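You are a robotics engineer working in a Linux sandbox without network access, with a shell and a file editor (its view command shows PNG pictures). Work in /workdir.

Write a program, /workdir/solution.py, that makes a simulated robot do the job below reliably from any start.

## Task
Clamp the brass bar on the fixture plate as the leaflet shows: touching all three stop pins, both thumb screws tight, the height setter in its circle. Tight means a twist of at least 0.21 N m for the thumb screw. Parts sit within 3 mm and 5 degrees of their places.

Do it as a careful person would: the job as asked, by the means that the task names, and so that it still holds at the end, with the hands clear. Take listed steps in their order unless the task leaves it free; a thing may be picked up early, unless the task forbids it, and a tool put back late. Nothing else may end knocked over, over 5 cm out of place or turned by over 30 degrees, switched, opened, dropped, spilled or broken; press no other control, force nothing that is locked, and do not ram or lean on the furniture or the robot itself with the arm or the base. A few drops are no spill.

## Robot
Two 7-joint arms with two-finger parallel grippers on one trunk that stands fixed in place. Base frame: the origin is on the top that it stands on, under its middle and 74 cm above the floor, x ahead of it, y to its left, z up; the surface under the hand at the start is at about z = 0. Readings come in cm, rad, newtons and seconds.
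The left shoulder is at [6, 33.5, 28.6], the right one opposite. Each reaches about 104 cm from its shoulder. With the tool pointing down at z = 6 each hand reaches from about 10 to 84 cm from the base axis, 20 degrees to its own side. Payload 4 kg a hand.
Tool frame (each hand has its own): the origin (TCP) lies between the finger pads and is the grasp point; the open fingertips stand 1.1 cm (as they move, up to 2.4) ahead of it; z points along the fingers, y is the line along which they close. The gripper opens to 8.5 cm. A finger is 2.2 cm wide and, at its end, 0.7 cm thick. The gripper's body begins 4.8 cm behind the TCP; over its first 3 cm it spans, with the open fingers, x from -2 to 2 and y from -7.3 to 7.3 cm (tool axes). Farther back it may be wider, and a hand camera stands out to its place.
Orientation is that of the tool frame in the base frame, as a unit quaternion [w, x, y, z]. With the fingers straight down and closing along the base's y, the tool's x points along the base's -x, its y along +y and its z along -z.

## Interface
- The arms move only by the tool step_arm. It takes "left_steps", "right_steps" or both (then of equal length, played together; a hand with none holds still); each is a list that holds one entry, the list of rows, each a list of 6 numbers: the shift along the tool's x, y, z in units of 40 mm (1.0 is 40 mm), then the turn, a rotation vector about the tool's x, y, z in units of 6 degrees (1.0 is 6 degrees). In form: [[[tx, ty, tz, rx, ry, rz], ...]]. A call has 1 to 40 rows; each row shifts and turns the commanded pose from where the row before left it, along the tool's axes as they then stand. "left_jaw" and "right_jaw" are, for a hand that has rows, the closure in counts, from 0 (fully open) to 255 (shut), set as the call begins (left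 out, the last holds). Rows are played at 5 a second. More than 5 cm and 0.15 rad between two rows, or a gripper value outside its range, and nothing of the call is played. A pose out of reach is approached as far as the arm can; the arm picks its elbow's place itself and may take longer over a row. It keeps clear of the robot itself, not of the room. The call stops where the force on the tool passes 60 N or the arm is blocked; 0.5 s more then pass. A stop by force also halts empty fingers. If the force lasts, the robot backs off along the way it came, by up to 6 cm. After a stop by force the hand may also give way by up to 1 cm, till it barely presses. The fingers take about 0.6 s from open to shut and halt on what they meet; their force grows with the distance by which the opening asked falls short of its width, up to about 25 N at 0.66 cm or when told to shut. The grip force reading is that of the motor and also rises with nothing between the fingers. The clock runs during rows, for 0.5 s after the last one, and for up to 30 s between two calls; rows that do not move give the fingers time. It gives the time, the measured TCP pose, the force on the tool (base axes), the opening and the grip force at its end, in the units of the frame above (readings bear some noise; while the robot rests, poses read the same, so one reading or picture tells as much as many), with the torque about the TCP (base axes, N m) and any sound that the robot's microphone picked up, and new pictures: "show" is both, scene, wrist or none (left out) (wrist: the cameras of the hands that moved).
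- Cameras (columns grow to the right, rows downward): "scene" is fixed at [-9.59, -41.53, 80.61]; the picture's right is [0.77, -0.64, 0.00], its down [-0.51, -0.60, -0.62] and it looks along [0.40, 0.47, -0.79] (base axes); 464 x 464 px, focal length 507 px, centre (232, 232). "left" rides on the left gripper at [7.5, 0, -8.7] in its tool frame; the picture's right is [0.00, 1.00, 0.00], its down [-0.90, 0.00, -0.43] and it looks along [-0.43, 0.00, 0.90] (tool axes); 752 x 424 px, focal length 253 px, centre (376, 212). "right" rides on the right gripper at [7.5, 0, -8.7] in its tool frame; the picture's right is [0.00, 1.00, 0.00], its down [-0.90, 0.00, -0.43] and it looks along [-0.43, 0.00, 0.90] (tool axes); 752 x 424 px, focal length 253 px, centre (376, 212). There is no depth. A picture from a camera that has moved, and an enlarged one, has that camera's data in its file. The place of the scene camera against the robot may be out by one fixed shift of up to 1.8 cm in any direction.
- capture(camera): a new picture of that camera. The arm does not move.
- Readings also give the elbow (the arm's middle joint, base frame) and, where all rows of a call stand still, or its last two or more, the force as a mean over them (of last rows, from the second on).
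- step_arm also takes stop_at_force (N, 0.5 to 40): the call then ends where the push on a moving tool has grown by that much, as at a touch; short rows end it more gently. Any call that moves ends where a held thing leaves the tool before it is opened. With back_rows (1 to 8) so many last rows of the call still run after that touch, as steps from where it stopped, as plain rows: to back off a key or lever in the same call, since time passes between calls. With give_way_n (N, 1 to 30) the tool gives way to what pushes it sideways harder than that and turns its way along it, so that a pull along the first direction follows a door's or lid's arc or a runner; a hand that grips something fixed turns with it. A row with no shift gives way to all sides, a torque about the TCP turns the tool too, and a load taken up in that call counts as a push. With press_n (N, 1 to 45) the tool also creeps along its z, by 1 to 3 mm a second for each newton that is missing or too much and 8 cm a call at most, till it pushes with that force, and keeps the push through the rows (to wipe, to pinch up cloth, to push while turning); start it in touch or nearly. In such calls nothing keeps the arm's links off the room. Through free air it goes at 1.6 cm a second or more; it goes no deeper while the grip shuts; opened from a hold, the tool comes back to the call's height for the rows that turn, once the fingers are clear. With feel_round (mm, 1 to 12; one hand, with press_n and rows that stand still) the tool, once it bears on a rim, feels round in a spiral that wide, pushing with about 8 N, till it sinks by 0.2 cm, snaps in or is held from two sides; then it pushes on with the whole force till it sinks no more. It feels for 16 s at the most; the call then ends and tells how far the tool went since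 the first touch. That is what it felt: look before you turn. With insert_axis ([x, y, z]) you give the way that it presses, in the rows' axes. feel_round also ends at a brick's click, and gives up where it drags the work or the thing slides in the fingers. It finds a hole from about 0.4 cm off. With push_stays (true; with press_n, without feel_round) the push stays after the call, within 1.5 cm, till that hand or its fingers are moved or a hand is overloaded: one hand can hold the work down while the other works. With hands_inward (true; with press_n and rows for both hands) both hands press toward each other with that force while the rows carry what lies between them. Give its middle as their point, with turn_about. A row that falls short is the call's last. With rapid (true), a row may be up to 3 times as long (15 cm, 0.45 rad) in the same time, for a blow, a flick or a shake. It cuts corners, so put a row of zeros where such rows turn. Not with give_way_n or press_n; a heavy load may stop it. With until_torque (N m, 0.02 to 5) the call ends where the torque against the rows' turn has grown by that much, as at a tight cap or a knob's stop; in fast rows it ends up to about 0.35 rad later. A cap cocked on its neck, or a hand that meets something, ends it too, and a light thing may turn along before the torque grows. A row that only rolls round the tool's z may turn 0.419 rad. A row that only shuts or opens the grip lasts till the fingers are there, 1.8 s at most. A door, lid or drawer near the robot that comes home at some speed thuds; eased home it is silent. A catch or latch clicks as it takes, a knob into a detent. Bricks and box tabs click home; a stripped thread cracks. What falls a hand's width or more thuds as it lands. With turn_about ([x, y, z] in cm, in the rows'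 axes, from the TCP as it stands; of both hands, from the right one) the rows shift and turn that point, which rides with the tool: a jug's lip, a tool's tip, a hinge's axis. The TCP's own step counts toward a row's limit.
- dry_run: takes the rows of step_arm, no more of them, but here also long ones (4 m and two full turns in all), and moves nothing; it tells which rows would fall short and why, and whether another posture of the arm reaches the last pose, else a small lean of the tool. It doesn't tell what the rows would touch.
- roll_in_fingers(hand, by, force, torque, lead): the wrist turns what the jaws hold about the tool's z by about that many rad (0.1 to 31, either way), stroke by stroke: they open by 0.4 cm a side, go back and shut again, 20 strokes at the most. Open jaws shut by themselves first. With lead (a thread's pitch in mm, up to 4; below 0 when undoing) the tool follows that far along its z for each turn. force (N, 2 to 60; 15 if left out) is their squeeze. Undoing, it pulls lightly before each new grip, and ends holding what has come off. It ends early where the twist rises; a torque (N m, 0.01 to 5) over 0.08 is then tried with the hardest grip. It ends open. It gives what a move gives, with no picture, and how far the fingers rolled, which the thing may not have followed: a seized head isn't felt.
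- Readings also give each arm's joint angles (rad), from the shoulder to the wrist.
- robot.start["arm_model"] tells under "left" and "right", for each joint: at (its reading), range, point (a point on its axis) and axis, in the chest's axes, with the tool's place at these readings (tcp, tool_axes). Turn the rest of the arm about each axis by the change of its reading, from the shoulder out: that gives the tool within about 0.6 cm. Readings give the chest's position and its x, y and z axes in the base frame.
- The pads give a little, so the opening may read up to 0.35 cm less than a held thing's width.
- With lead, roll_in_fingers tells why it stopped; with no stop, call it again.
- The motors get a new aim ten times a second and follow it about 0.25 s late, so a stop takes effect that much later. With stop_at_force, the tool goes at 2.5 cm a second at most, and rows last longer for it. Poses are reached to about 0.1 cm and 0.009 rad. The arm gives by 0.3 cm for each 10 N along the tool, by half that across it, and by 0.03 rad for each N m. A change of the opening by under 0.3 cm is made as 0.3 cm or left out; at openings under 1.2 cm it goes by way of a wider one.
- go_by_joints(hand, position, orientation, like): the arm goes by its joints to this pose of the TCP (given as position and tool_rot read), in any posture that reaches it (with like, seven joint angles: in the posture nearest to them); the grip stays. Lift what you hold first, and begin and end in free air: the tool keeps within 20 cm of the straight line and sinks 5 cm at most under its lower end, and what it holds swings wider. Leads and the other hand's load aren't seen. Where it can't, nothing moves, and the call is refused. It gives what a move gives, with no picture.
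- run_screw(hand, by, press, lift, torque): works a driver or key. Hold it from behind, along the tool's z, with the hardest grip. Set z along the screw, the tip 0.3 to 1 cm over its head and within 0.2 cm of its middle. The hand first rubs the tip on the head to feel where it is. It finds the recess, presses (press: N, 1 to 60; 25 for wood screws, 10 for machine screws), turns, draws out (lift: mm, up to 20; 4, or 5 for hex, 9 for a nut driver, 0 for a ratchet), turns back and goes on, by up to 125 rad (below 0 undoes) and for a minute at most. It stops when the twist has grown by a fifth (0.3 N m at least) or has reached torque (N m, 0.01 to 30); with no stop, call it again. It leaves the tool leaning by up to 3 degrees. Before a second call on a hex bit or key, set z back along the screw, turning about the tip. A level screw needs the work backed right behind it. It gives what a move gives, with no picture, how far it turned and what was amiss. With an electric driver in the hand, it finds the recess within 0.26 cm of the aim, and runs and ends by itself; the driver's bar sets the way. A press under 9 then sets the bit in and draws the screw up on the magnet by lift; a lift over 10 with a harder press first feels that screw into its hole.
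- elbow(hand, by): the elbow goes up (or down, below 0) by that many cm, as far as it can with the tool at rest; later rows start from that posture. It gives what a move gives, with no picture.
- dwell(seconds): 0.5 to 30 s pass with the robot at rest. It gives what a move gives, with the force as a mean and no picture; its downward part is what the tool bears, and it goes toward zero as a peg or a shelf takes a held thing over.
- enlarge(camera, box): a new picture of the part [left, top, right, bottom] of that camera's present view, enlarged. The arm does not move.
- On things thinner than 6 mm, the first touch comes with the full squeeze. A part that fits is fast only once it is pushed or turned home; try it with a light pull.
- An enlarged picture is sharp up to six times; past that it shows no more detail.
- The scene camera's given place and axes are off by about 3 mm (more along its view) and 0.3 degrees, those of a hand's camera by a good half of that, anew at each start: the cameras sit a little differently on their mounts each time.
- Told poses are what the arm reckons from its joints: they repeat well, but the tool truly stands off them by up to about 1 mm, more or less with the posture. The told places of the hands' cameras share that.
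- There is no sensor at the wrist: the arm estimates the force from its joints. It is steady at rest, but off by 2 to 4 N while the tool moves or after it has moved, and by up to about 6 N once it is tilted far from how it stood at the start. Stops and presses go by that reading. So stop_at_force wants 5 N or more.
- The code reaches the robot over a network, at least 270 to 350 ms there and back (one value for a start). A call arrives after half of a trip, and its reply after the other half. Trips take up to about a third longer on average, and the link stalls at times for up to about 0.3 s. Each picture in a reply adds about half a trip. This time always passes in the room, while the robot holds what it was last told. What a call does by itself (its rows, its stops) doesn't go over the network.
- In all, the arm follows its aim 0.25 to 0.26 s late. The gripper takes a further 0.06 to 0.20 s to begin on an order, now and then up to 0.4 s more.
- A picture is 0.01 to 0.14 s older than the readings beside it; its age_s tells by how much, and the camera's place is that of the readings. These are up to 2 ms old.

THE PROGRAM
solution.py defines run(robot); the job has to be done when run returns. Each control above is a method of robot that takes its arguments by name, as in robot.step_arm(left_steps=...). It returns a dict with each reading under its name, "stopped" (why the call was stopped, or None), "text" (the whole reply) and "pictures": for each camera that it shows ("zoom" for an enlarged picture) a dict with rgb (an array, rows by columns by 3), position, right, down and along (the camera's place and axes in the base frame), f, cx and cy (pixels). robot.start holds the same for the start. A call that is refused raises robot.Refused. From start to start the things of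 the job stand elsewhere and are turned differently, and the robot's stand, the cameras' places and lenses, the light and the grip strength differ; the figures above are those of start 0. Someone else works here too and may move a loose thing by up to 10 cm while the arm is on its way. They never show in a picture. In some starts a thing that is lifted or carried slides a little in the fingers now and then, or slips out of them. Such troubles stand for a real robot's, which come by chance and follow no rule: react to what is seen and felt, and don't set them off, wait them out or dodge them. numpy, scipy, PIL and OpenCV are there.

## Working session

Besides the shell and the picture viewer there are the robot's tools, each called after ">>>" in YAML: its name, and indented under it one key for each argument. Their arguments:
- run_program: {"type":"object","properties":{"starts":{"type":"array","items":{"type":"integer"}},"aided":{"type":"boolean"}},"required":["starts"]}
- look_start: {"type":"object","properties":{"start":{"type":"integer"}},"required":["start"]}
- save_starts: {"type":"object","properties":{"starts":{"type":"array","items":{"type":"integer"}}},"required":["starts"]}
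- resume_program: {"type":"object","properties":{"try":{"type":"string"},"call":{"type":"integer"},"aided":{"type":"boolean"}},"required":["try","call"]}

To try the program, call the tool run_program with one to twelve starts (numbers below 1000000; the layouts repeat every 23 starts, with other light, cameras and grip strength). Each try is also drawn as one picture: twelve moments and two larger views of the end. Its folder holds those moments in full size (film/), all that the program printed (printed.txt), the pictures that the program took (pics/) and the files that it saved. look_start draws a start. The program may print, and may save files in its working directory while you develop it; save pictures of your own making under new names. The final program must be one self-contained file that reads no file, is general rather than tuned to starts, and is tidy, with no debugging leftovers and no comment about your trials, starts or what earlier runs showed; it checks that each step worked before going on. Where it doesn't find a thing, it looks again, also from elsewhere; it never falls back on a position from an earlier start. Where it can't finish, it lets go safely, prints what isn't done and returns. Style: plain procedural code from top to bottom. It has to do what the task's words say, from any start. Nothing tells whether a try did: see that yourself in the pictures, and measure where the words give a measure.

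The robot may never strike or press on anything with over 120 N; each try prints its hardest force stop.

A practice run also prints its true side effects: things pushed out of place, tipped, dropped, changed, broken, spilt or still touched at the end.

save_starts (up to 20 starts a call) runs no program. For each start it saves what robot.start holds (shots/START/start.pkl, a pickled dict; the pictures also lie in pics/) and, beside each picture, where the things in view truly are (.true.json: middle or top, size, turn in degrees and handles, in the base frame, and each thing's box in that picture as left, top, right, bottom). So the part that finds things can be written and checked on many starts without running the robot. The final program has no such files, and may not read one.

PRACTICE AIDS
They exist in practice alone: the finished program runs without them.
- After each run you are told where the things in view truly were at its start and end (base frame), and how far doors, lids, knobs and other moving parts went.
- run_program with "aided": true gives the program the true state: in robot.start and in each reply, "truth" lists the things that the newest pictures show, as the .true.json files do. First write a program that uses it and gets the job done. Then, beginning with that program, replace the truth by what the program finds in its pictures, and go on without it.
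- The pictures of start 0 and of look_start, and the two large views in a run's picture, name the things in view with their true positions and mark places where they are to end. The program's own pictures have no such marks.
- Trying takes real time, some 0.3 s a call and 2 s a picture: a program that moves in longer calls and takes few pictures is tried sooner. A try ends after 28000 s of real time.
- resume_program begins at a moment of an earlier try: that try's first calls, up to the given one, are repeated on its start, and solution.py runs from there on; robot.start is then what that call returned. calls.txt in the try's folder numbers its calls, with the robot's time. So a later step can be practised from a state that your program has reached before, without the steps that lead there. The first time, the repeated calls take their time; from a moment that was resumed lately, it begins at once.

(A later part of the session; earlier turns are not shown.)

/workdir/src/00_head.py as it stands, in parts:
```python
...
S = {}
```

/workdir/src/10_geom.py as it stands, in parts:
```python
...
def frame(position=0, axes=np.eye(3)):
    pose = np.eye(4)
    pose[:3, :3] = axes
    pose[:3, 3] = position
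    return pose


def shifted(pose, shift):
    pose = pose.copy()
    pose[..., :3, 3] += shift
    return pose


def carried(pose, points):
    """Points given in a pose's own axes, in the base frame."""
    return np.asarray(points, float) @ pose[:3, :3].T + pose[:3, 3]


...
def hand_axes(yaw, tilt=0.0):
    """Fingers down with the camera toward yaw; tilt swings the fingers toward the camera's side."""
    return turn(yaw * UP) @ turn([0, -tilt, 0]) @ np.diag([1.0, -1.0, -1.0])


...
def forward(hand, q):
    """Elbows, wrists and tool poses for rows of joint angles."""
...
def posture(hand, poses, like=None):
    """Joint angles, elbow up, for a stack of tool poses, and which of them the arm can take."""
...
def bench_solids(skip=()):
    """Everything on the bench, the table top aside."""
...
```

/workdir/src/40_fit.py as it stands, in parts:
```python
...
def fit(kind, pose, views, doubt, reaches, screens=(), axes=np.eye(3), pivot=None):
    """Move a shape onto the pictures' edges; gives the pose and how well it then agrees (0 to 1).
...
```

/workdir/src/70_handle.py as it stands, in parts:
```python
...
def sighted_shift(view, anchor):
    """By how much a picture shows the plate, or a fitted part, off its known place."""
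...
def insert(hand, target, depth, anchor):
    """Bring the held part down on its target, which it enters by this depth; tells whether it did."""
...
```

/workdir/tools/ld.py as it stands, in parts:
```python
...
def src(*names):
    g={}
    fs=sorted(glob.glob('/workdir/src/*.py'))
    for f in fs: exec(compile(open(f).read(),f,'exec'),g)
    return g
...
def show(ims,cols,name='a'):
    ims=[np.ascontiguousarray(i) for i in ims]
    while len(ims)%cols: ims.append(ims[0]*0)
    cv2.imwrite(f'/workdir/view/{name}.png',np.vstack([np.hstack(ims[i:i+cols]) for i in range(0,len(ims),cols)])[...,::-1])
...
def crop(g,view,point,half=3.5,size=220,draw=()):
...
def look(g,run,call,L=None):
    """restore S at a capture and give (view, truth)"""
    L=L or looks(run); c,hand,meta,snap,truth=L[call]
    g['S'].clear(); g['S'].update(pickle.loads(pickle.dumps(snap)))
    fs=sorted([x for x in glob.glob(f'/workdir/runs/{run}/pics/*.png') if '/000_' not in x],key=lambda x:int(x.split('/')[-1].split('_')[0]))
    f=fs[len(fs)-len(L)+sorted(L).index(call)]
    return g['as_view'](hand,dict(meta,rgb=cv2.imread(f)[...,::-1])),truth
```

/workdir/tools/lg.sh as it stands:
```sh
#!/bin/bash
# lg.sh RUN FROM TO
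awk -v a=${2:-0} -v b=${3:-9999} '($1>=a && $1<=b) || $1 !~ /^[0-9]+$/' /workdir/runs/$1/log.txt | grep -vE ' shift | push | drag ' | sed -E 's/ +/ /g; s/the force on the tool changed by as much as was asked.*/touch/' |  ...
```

View /workdir/view/a.png

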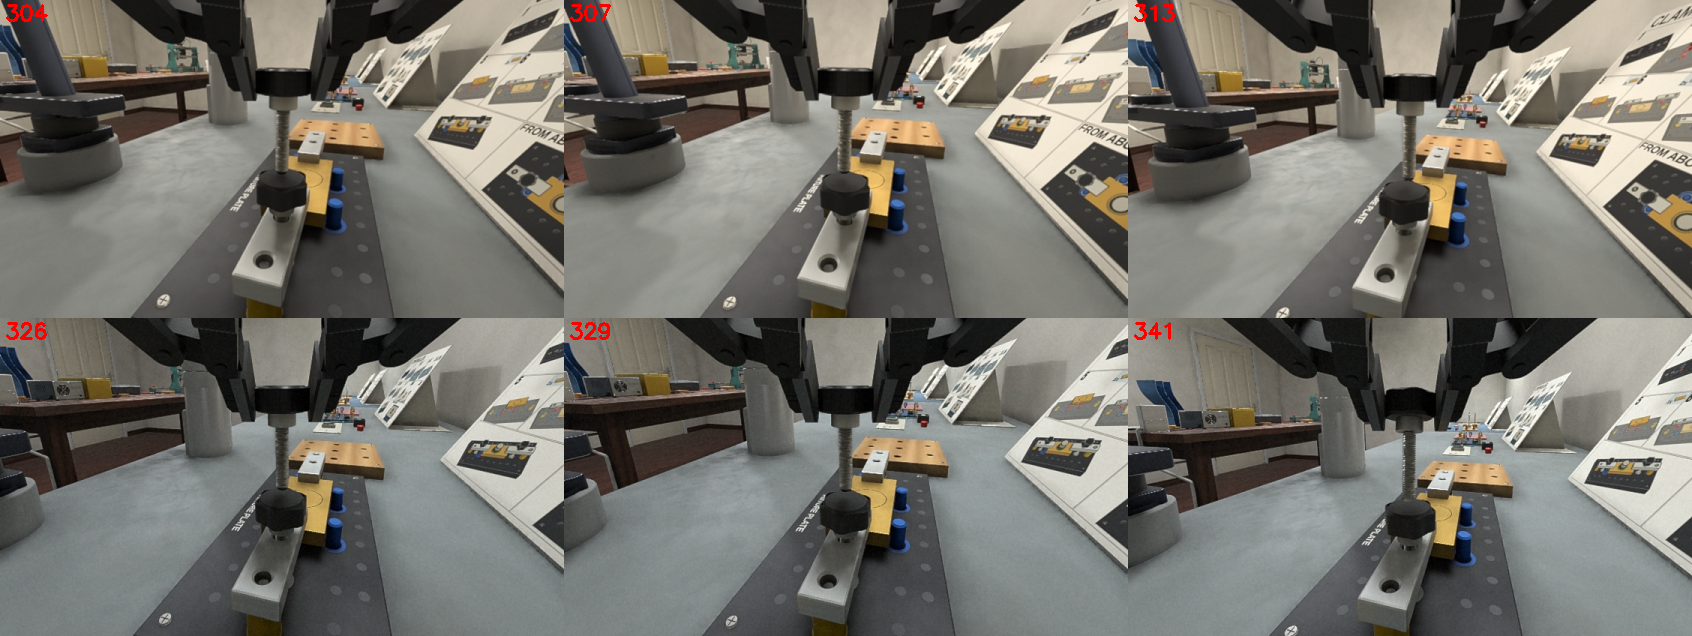

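```bash
cd /workdir && grep -H -A4 'seated screw' runs/021_start*/log.txt | grep -E 'seated screw|tries screw' | sed -E 's/ +/ /g; s/runs.021_start//; s/.log.txt//' | cut -c1-150; grep -hE 'twist|gaps|end push' runs/021_start26/log.txt | cut -c1-150;  grep -h -E 'gaps' runs/021_start*/log.txt | cut -c13-150 | tr '\n' ' '
```

```text
25: 273 603.6 seated screw [-0.03 -0.01 0.00] 0.00 0.00 TRUE [31.0, -8.6, 5.0] t0 y-77
25- 277 614.4 tries screw []
26: 344 753.5 seated screw [0.03 -0.00 -0.18] 0.00 0.25 TRUE [31.0, 1.4, 5.0] t0 y81
26: 418 978.8 seated screw [-0.00 -0.00 0.04] 0.00 0.25 TRUE [31.0, 16.6, 5.0] t0 y-13
26: 426 1117.9 seated screw [-0.02 0.01 -0.01] 0.00 0.00 TRUE [31.0, 1.4, 4.5] t0 y52
26- 430 1126.7 tries screw []
26: 438 1259.3 seated screw [-0.01 0.02 -0.25] 0.00 0.00 TRUE [31.0, 16.6, 4.5] t0 y-37
26- 442 1269.4 tries screw []
26: 450 1311.4 seated screw [-0.02 -0.01 -0.31] 0.00 0.00 TRUE [31.0, 1.4, 4.5] t0 y15
26- 454 1319.5 tries screw []
26: 462 1361.5 seated screw [0.00 0.01 -0.21] 0.00 0.00 TRUE [31.0, 16.6, 4.5] t0 y-70
26- 466 1370.0 tries screw []
27: 364 787.4 seated screw [0.03 -0.01 -0.13] 0.00 0.26 TRUE [31.0, -8.6, 5.0] t0 y74
27- 396 880.5 tries screw [[(23.06,-41.92,1.55 t90 y-73) 0.27]]
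27- 428 982.0 tries screw [[(23.00,-41.93,1.55 t90 y-75) 0.27]]
28: 314 693.9 seated screw [-0.03 0.00 -0.02] 0.00 0.00 TRUE [31.0, 1.4, 5.0] t0 y-93
28- 318 704.0 tries screw [[(43.09,8.60,1.13 t76 y1) 0.06]]
28: 368 880.6 seated screw [0.02 0.01 0.15] 0.00 0.00 TRUE [31.0, 1.4, 5.0] t0 y-107
28- 372 891.7 tries screw []
28- 404 988.1 tries screw [[(46.05,6.30,1.13 t76 y116) 0.24]]
30: 412 811.1 seated screw [-0.01 -0.00 -0.13] 0.00 0.30 TRUE [31.0, -18.6, 5.0] t0 y78
32: 375 846.5 seated screw [-0.00 -0.00 -0.22] 0.00 0.31 TRUE [21.0, -18.6, 5.0] t0 y120
33: 446 1006.4 seated screw [0.01 -0.00 -0.00] 0.00 0.23 TRUE [31.0, 1.4, 5.0] t0 y171
33- 478 1100.0 tries screw [[(39.84,-3.40,1.13 t76 y-123) 0.15]]
33- 510 1201.5 tries screw [[(39.84,-3.40,1.13 t76 y-123) 0.15]]
35: 292 692.0 seated screw [-0.02 -0.00 0.00] 0.00 0.00 TRUE [31.0, 1.4, 5.0] t0 y-87
35- 296 703.8 tries screw []
 252  545.7 end push [30.79 9.31 5.48] [-1.00 -9.00 -0.80] 5.01
 268  566.5 gaps [-0.06, -0.056, -0.075]
 423 1048.4 twist 13 0.20 13.00 (31.00,1.42,8.76 t180 y-100)
 424 1048.4   stopped roll_in_fingers the twist at the wrist rose to the torque asked for
 424 1115.8 twist 13 0.20 12.48 (30.99,1.44,8.53 t179 y-104)
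 435 1189.9 twist 13 0.20 13.00 (30.97,16.62,8.88 t180 y155)
 436 1189.9   stopped roll_in_fingers the twist at the wrist rose to the torque asked for
 436 1257.3 twist 13 0.20 12.36 (30.99,16.60,8.68 t180 y-143)
 447 1281.9   stopped roll_in_fingers the twist at the wrist rose to the torque asked for
 447 1297.1 twist 0.60 0.54 0.40 (30.94,1.44,8.54 t180 y-31)
 448 1297.1   stopped roll_in_fingers the twist at the wrist rose to the torque asked for
 448 1309.4 twist 0.40 0.27 0.00 (30.96,1.44,8.53 t180 y-31)
 459 1331.8   stopped roll_in_fingers the twist at the wrist rose to the torque asked for
 459 1347.6 twist 0.60 0.54 0.40 (30.97,16.58,8.32 t180 y-115)
 460 1347.6   stopped roll_in_fingers the twist at the wrist rose to the torque asked for
 460 1359.5 twist 0.40 0.27 0.00 (30.97,16.58,8.33 t180 y-115)
 475 1386.6 gaps [-0.066, -0.042, 0.049]
gaps [-0.06, -0.047, -0.056] gaps [-0.06, -0.056, -0.075] gaps [-0.066, -0.042, 0.049] gaps [-0.068, -0.079, 0.175] gaps [-0.071, -0.08, 0.186] gaps [-0.087, -0.083, 0.008] gaps [-0.074, -0.077, -0.076] gaps [-0.063, -0.081, -0.04] gaps [-0.051, -0.05, -0.038] gaps [-0.073, -0.077, -0.084] gaps [-0.065, -0.062, -0.068] 
```

```bash
cd /workdir && grep -H -B16 'gaps .*0.1[78]' runs/021_start*/log.txt | grep -E 'gaps|push|drag|seated|shift' | sed -E 's/ +/ /g; s/runs.021_start//; s/.log.txt//' | cut -c1-150; awk '$1>=260 && $1<=268 || $1>=467 && $1<=475' runs/021_start26/log.txt | cut -c1-100; cat > /tmp/r3.py <<'EOF'
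import sys; sys.path.insert(0,'/workdir/tools')
from ld import *
g=src(); g['note']=lambda *a:None; globals().update(g)
ims=[]
for a in sys.argv[1:]:
    run,c=a.split(':')
    v,t=look(g,run,int(c)); sh=sighted_shift(v,None)
    bar=[p for p in S['parts'] if p['kind']=='bar'][0]
    seen=fit('bar', shifted(bar['pose'], sh), [v], (0.2, 0.2, 1e-3, 1e-4, 1e-4, 0.02),(0.3, 0.2, 0.12, 0.08, 0.06), bench_solids([bar]))[0]
    im=crop(g,v,carried(S['plate'],[-1.5,5.4,3.1]),2,420,[('plate',shifted(S['plate'],sh)),('bar',seen)]); ims.append((255*(im/255.)**.6).astype(np.uint8))
show(ims,4)
EOF
```

```text
27- 206 470.1 shift plate [0.13 -0.18 -0.00] 0.62
27- 208 473.9 shift plate [0.12 -0.19 -0.00] 0.58
27- 211 479.9 end push [30.75 -0.96 5.60] [-0.90 -7.80 -6.20] 5.00
27- 213 485.2 push [0.93 0.44 -0.19] [-5.70 -2.10 -0.70] 6.12
27- 214 487.3 drag [0.92 0.76 -0.18] [-6.00 -3.00 1.10] 6.12
27- 218 492.0 shift plate [0.10 -0.11 -0.00] 0.52
27- 218 492.0 seated bar [0.10 0.06 -0.00] 0.20 0.42 TRUE [31.1, -0.9, 3.6] t0 y90
27- 221 495.3 shift plate [0.08 -0.21 -0.00] 0.60
27- 224 498.3 shift plate [0.07 -0.23 -0.00] 0.63
27- 227 501.6 shift plate [0.04 0.02 0.00] 0.10
27: 227 501.6 gaps [-0.068, -0.079, 0.175]
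27- 236 515.5 shift plate [0.12 -0.20 -0.00] 0.60
27- 238 519.3 shift plate [0.10 -0.19 -0.00] 0.50
27- 241 525.5 end push [30.83 -0.94 4.77] [-0.50 -11.40 -6.40] 5.00
27- 243 531.1 push [0.85 0.62 -0.20] [-8.80 -0.70 0.30] 6.12
27- 244 533.1 drag [0.87 0.90 -0.22] [-7.30 -3.30 -0.40] 6.12
27- 248 537.8 shift plate [0.10 -0.09 -0.00] 0.52
27- 248 537.8 seated bar [0.11 0.07 -0.00] 0.30 0.40 TRUE [31.1, -0.9, 3.6] t0 y90
27- 251 541.3 shift plate [0.04 -0.22 -0.00] 0.62
27- 254 544.5 shift plate [0.04 -0.22 -0.00] 0.65
27- 257 547.8 shift plate [0.01 0.03 -0.00] 0.12
27: 257 547.8 gaps [-0.071, -0.08, 0.186]
 262  560.4 shift plate [0.13 0.17 -0.00] 0.57
 265  563.3 shift plate [0.11 0.15 -0.00] 0.58
 268  566.5 shift plate [0.12 0.16 -0.00] 0.57
 268  566.5 gaps [-0.06, -0.056, -0.075]
 268  566.5 step strap
 469 1378.7 shift plate [-0.04 -0.01 -0.00] 0.56
 472 1381.7 shift plate [-0.06 -0.03 -0.00] 0.54
 475 1386.6 shift plate [0.00 0.00 0.00] 0.00
 475 1386.6 gaps [-0.066, -0.042, 0.049]
```

```bash
cd /workdir && for s in 25 26 27 28 29 30 31 32 33 34 35 36; do f=runs/021_start$s/log.txt; echo "$s feel $(grep -c ' feel ' $f) left $(grep -c 'held thing left' $f) refused $(grep -c REFUSED $f) forget $(grep -c forget $f) takeF $(grep -c 'take .* False' $f) moves $(grep -c ' move ' $f) inspects $(grep -c ' inspect ' $f)"; done; echo; grep -h ' feel ' -B4 runs/021_start{26,27,30,32,33,34,36}/log.txt | grep -E 'aim|lower' | sed -E 's/ +/ /g' | cut -c1-130; for s in 34 36; do echo == $s; n=$(grep ' step ' runs/021_start$s/log.txt | tail -1 | awk '{print $1}'); W=170 tools/lg.sh 021_start$s $n | grep -v stopped | tail -16; done
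```

```text
25 feel 4 left 0 refused 3 forget 2 takeF 0 moves 15 inspects 17
26 feel 1 left 1 refused 0 forget 5 takeF 0 moves 22 inspects 22
27 feel 0 left 0 refused 0 forget 1 takeF 0 moves 17 inspects 18
28 feel 9 left 0 refused 2 forget 3 takeF 0 moves 21 inspects 29
29 feel 0 left 2 refused 0 forget 3 takeF 0 moves 5 inspects 5
30 feel 1 left 0 refused 46 forget 3 takeF 0 moves 20 inspects 24
31 feel 0 left 0 refused 0 forget 1 takeF 0 moves 3 inspects 5
32 feel 4 left 0 refused 1 forget 2 takeF 0 moves 20 inspects 22
33 feel 1 left 3 refused 26 forget 4 takeF 0 moves 24 inspects 25
34 feel 0 left 0 refused 0 forget 2 takeF 0 moves 10 inspects 12
35 feel 3 left 0 refused 2 forget 2 takeF 0 moves 17 inspects 19
36 feel 1 left 0 refused 5 forget 1 takeF 0 moves 8 inspects 9

 414 967.9 lower 3.37 [-0.70 -4.20 -1.30] 3.12
 182 412.7 lower 0.90 [-0.60 -0.80 0.30] 1.80
 236 519.6 lower 1.18 [-0.30 -1.60 1.60] 1.81
 258 562.8 lower 0.92 [0.10 -0.10 1.10] 1.81
 306 675.5 lower 1.02 [1.50 0.00 -0.30] 2.39
 371 834.1 lower 3.31 [-0.20 0.20 0.50] 3.00
 440 982.2 aim screw [-0.01 0.06 0.02] [-0.19 0.42 0.16] 0.34 TRUE [31.2, 1.1, 9.3] t4 y169
 442 985.5 lower 3.36 [0.20 1.30 0.40] 3.13
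 150 332.0 lower 0.94 [-1.50 1.70 1.30] 1.76
== 34
 184 398.4 seated post [0.00 0.01 0.07] 0.00 0.46 TRUE [26.0, -12.0, 2.9] t0 y158
 184 398.4 step bar
 187 402.2 inspect bar (12.83,-22.30,0.60 t0 y83) kept (12.54,-22.50,0.60 t0 y83) 0.54 best (12.54,-22.50,0.60 t0 y83) 0.54 TRUE [12.6, -22.4, 0.6] t0 y-97
 187 402.2 move bar left (12.54,-22.50,2.37 t180 y83) (26.01,-1.08,5.38 t180 y90) True False
 190 409.6 take bar True 0.00 [-0.02 0.01 0.05]
 195 415.6 inspect bar (12.54,-22.50,0.60 t0 y83) kept (12.55,-22.54,0.60 t0 y83) 0.00 best (12.55,-22.55,0.60 t0 y83) 0.00 TRUE [11.8, -13.5, 0.6] t0 y-95
 195 415.6 forget bar (12.54,-22.50,0.60 t0 y83)
 195 415.6 look round [12.54 -22.50 0.60]
 199 424.9 tries bar [[(11.79,-13.48,0.60 t0 y85) 0.43]]
 203 433.7 inspect bar (11.79,-13.48,0.60 t0 y85) kept (11.90,-13.50,0.60 t0 y85) 0.15 best (11.90,-13.50,0.60 t0 y85) 0.15 TRUE [11.8, -13.5, 0.6] t0 y-95
 203 433.7 forget bar (11.79,-13.48,0.60 t0 y85)
 203 433.7 look round [11.79 -13.48 0.60]
 207 441.6 tries bar [[(11.89,-13.55,0.60 t0 y85) 0.45]]
 238 533.4 tries bar [[(12.00,-13.56,0.60 t0 y85) 0.38]]
 270 630.1 tries bar [[(12.00,-13.51,0.60 t0 y85) 0.35]]
cpu 27
== 36
 157 344.1 inspect post (35.06,9.28,0.90 t90 y125) kept (35.16,9.30,0.90 t90 y120) 0.51 best (35.16,9.30,0.90 t90 y120) 0.49 TRUE [35.1, 9.2, 0.9] t90 y30
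 157 344.1 move post left (35.77,8.24,2.83 t140 y-60) (40.00,-3.07,3.33 t130 y-90) False False
 160 351.8 take post True 1.79 [-0.03 0.04 0.00]
 163 359.0 REFUSED go_by_joints it found no way there; nothing moved
 164 359.0 REFUSED go_by_joints it found no way there; nothing moved
 165 359.0 REFUSED go_by_joints it found no way there; nothing moved
 167 362.4 REFUSED go_by_joints it found no way there; nothing moved
 168 362.4 REFUSED go_by_joints it found no way there; nothing moved
 172 374.4 lower -0.01 [-1.30 2.00 3.40] 1.79
 176 379.2 inspect post (40.00,-4.80,0.90 t90 y90) kept (39.98,-4.71,0.90 t90 y84) 0.03 best (40.29,-5.14,0.90 t90 y-127) 0.10 TRUE [40.8, -4.9, 0.9] t90 y1
 176 379.2 forget post (40.00,-4.80,0.90 t90 y90)
 176 379.2 look round [40.00 -4.80 0.90]
 180 388.9 tries post [[(40.86,-4.86,0.90 t90 y89) 0.44] [(26.00,4.99,2.90 t0 y0) 0.44]]
 211 481.3 tries post [[(40.65,-4.94,0.90 t90 y93) 0.33] [(25.96,4.98,2.90 t0 y-0) 0.34]]
 243 582.1 tries post [[(40.66,-4.97,0.90 t90 y93) 0.33] [(25.96,4.96,2.90 t0 y-0) 0.33]]
cpu 38
```

```bash
cd /workdir && for s in 30 33; do grep -E 'REFUSED|move |step ' runs/021_start$s/log.txt | sed -E 's/ +/ /g' | awk '{k=$3; if(k=="REFUSED"){c++; r=$0; if(c==1)print pm "\n   " $0} else { if(c>1) print "   x" c; c=0; pm=$0}}' | cut -c1-150; done; grep -h REFUSED runs/021*/log.txt | cut -c21- | sort | uniq -c
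```

```text
 272 581.9 move screw left (37.92,-32.16,2.71 t130 y-94) (31.29,-17.43,8.69 t140 y75) True False
    277 591.4 REFUSED go_by_joints it found no way there; nothing moved
   x10
 297 614.0 move screw left (38.37,-32.20,2.71 t130 y-95) (31.29,-17.43,8.69 t140 y75) True False
    302 624.0 REFUSED go_by_joints it found no way there; nothing moved
   x10
 322 646.6 move screw left (38.51,-32.30,2.71 t130 y-95) (31.29,-17.43,8.69 t140 y75) True False
    327 656.0 REFUSED go_by_joints it found no way there; nothing moved
   x10
 347 678.8 move screw left (38.54,-32.61,2.87 t140 y-96) (31.65,-17.41,8.40 t130 y60) True False
    352 688.9 REFUSED go_by_joints it found no way there; nothing moved
   x15
 396 778.2 move screw right (44.88,-13.45,2.49 t120 y-90) (30.99,-17.62,8.99 t150 y90) True False
    401 787.9 REFUSED go_by_joints it found no way there; nothing moved
 116 279.5 move pin right (39.07,13.41,2.92 t150 y167) (16.16,5.99,2.55 t120 y120) False False
    121 289.4 REFUSED go_by_joints it found no way there; nothing moved
   x5
 135 313.1 move pin right (15.50,8.60,2.92 t150 y44) (16.16,5.99,2.55 t120 y120) False False
    141 326.5 REFUSED go_by_joints it found no way there; nothing moved
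   x5
 154 344.9 move pin right (15.63,8.48,2.92 t150 y44) (16.16,5.99,2.55 t120 y120) False False
    160 360.0 REFUSED go_by_joints it found no way there; nothing moved
   x5
 204 459.1 move pin right (44.18,16.74,2.92 t150 y-155) (16.16,5.99,2.55 t120 y120) False False
    209 468.6 REFUSED go_by_joints it found no way there; nothing moved
   x5
 223 495.0 move pin right (15.47,7.54,2.92 t150 y-45) (16.16,5.99,2.55 t120 y120) False False
    229 508.6 REFUSED go_by_joints it found no way there; nothing moved
   x5
 254 553.9 move pin right (17.44,8.58,2.92 t150 y-3) (16.16,5.99,2.55 t120 y120) False False
    259 563.3 REFUSED go_by_joints it found no way there; nothing moved
     85 go_by_joints it found no way there; nothing moved
```

```bash
cd /workdir && awk '$1>=116 && $1<=134' runs/021_start33/calls.txt | tr '\n' ';'; echo; awk '$1>=275 && $1<=296' runs/021_start30/calls.txt | tr '\n' ';'; cat > /tmp/r1.py <<'EOF'
import sys; sys.path.insert(0,'/workdir/tools')
from ld import *
g=src(); g['note']=lambda *a:None; globals().update(g)
np.set_printoptions(precision=2,suppress=True,linewidth=150)
def P(x,y,z,t,yaw,sg): return frame([x,y,z+6.5],hand_axes(np.radians(yaw),sg*np.radians(180-t)))
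for h,a,b in [('right',(39.07,13.41,2.92,150,167,-1),(16.16,5.99,2.55,120,120,1)),('left',(37.92,-32.16,2.71,130,-94,1),(31.29,-17.43,8.69,140,75,-1)),('left',(38.54,-32.61,2.87,140,-96,1),(31.65,-17.41,8.40,130,60,-1)),('left',(35.77,8.24,2.83,140,-60,1),(40,-3.07,3.33,130,-90,-1)),('right',(16.17,-0.87,2.87,140,-179,1),(31.38,-9.88,8.39,130,-75,-1))]:
    for p in (a,b):
      for sg in (1,-1):
        q,ok=posture(h,P(*p[:5],sg)[None]); print(h,p[:5],sg,q[0],ok,forward(h,q)[1][0])
    print()
EOF
python3 /tmp/r1.py
```

```text
116 279.9 s enlarge;117 281.2 s step_arm;118 285.6 s step_arm;119 287.1 s step_arm;120 289.4 s step_arm;121 292.5 s go_by_joints;122 295.0 s step_arm;123 298.9 s go_by_joints;124 302.4 s go_by_joints;125 305.9 s step_arm;126 308.3 s step_arm;127 309.6 s step_arm;128 311.7 s step_arm;129 313.1 s step_arm;130 313.5 s enlarge;131 314.9 s step_arm;132 319.2 s step_arm;133 320.6 s step_arm;134 322.8 s step_arm;
275 589.2 s step_arm;276 591.4 s step_arm;277 594.0 s go_by_joints;278 596.0 s step_arm;279 599.2 s go_by_joints;280 602.8 s go_by_joints;281 605.8 s step_arm;282 608.2 s step_arm;283 609.5 s step_arm;284 611.5 s step_arm;285 612.8 s go_by_joints;286 614.0 s step_arm;287 614.3 s enlarge;288 615.9 s step_arm;289 620.1 s step_arm;290 621.8 s step_arm;291 624.0 s step_arm;292 626.3 s go_by_joints;293 628.7 s step_arm;294 631.9 s go_by_joints;295 635.4 s go_by_joints;296 638.4 s step_arm;right (39.07, 13.41, 2.92, 150, 167) 1 [ 0.73  1.04  0.    0.99 -0.42  1.45  2.31] [ True] [54.15  9.93 36.22]
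right (39.07, 13.41, 2.92, 150, 167) -1 [1.22 0.8  0.   1.53 0.7  0.88 1.21] [ True] [23.99 16.89 36.22]
right (16.16, 5.99, 2.55, 120, 120) 1 [ 0.59  0.87  0.    2.39  1.44 -1.06  0.14] [ True] [ 29.56 -17.22  24.52]
right (16.16, 5.99, 2.55, 120, 120) -1 [1.62 1.16 0.   1.13 0.42 1.82 0.36] [ True] [ 2.76 29.2  24.53]

left (37.92, -32.16, 2.71, 130, -94) 1 [ 0.89  0.93  0.    1.54  1.5  -0.55 -0.95] [ True] [39.57 -8.51 29.1 ]
left (37.92, -32.16, 2.71, 130, -94) -1 [1.24 1.57 0.   0.   0.44 2.36 0.58] [False] [ 29.71 -36.58  28.99]
left (31.29, -17.43, 8.69, 140, 75) 1 [ 1.29  1.35  0.    0.18  0.42  2.19 -2.45] [False] [ 26.14 -36.65  38.9 ]
left (31.29, -17.43, 8.69, 140, 75) -1 [ 0.8   0.6   0.    1.86 -1.18  0.64 -1.13] [ True] [36.44  1.79 38.9 ]

left (38.54, -32.61, 2.87, 140, -96) 1 [ 0.92  0.93  0.    1.36 -1.02  0.54  1.57] [ True] [ 40.62 -12.82  33.08]
left (38.54, -32.61, 2.87, 140, -96) -1 [1.23 1.52 0.   0.   0.36 2.24 0.58] [False] [ 30.67 -36.15  32.23]
left (31.65, -17.41, 8.4, 130, 60) 1 [ 1.38  1.34  0.    0.33  0.62  2.1  -2.28] [False] [ 19.8  -37.94  34.79]
left (31.65, -17.41, 8.4, 130, 60) -1 [ 0.67  0.75  0.    1.73 -1.19  0.96 -0.84] [ True] [43.5   3.12 34.79]

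left (35.77, 8.24, 2.83, 140, -60) 1 [ 0.36  0.55  0.    2.62  0.67 -0.72  0.02] [False] [25.82 25.47 33.04]
left (35.77, 8.24, 2.83, 140, -60) -1 [0.81 0.94 0.   1.34 0.15 1.55 0.18] [ True] [45.72 -8.99 33.04]
left (40, -3.07, 3.33, 130, -90) 1 [ 0.35  0.73  0.    2.15  1.45 -0.81 -0.35] [ True] [40.   20.64 29.72]
left (40, -3.07, 3.33, 130, -90) -1 [1.05 1.24 0.   0.73 0.42 1.94 0.51] [ True] [ 40.   -26.78  29.72]

right (16.17, -0.87, 2.87, 140, -179) 1 [ 0.82  0.73  0.    1.87 -0.54  1.13  2.72] [ True] [36.06 -0.52 33.08]
right (16.17, -0.87, 2.87, 140, -179) -1 [1.87 0.61 0.   2.24 1.   0.82 0.39] [ True] [-3.72 -1.22 33.08]
right (31.38, -9.88, 8.39, 130, -75) 1 [ 1.17  0.77  0.    1.66  0.49  1.48 -2.73] [ True] [25.24 13.02 34.78]
right (31.38, -9.88, 8.39, 130, -75) -1 [ 0.01  0.54  0.    2.28 -1.09  0.99 -0.37] [ True] [ 37.52 -32.78  34.78]
```

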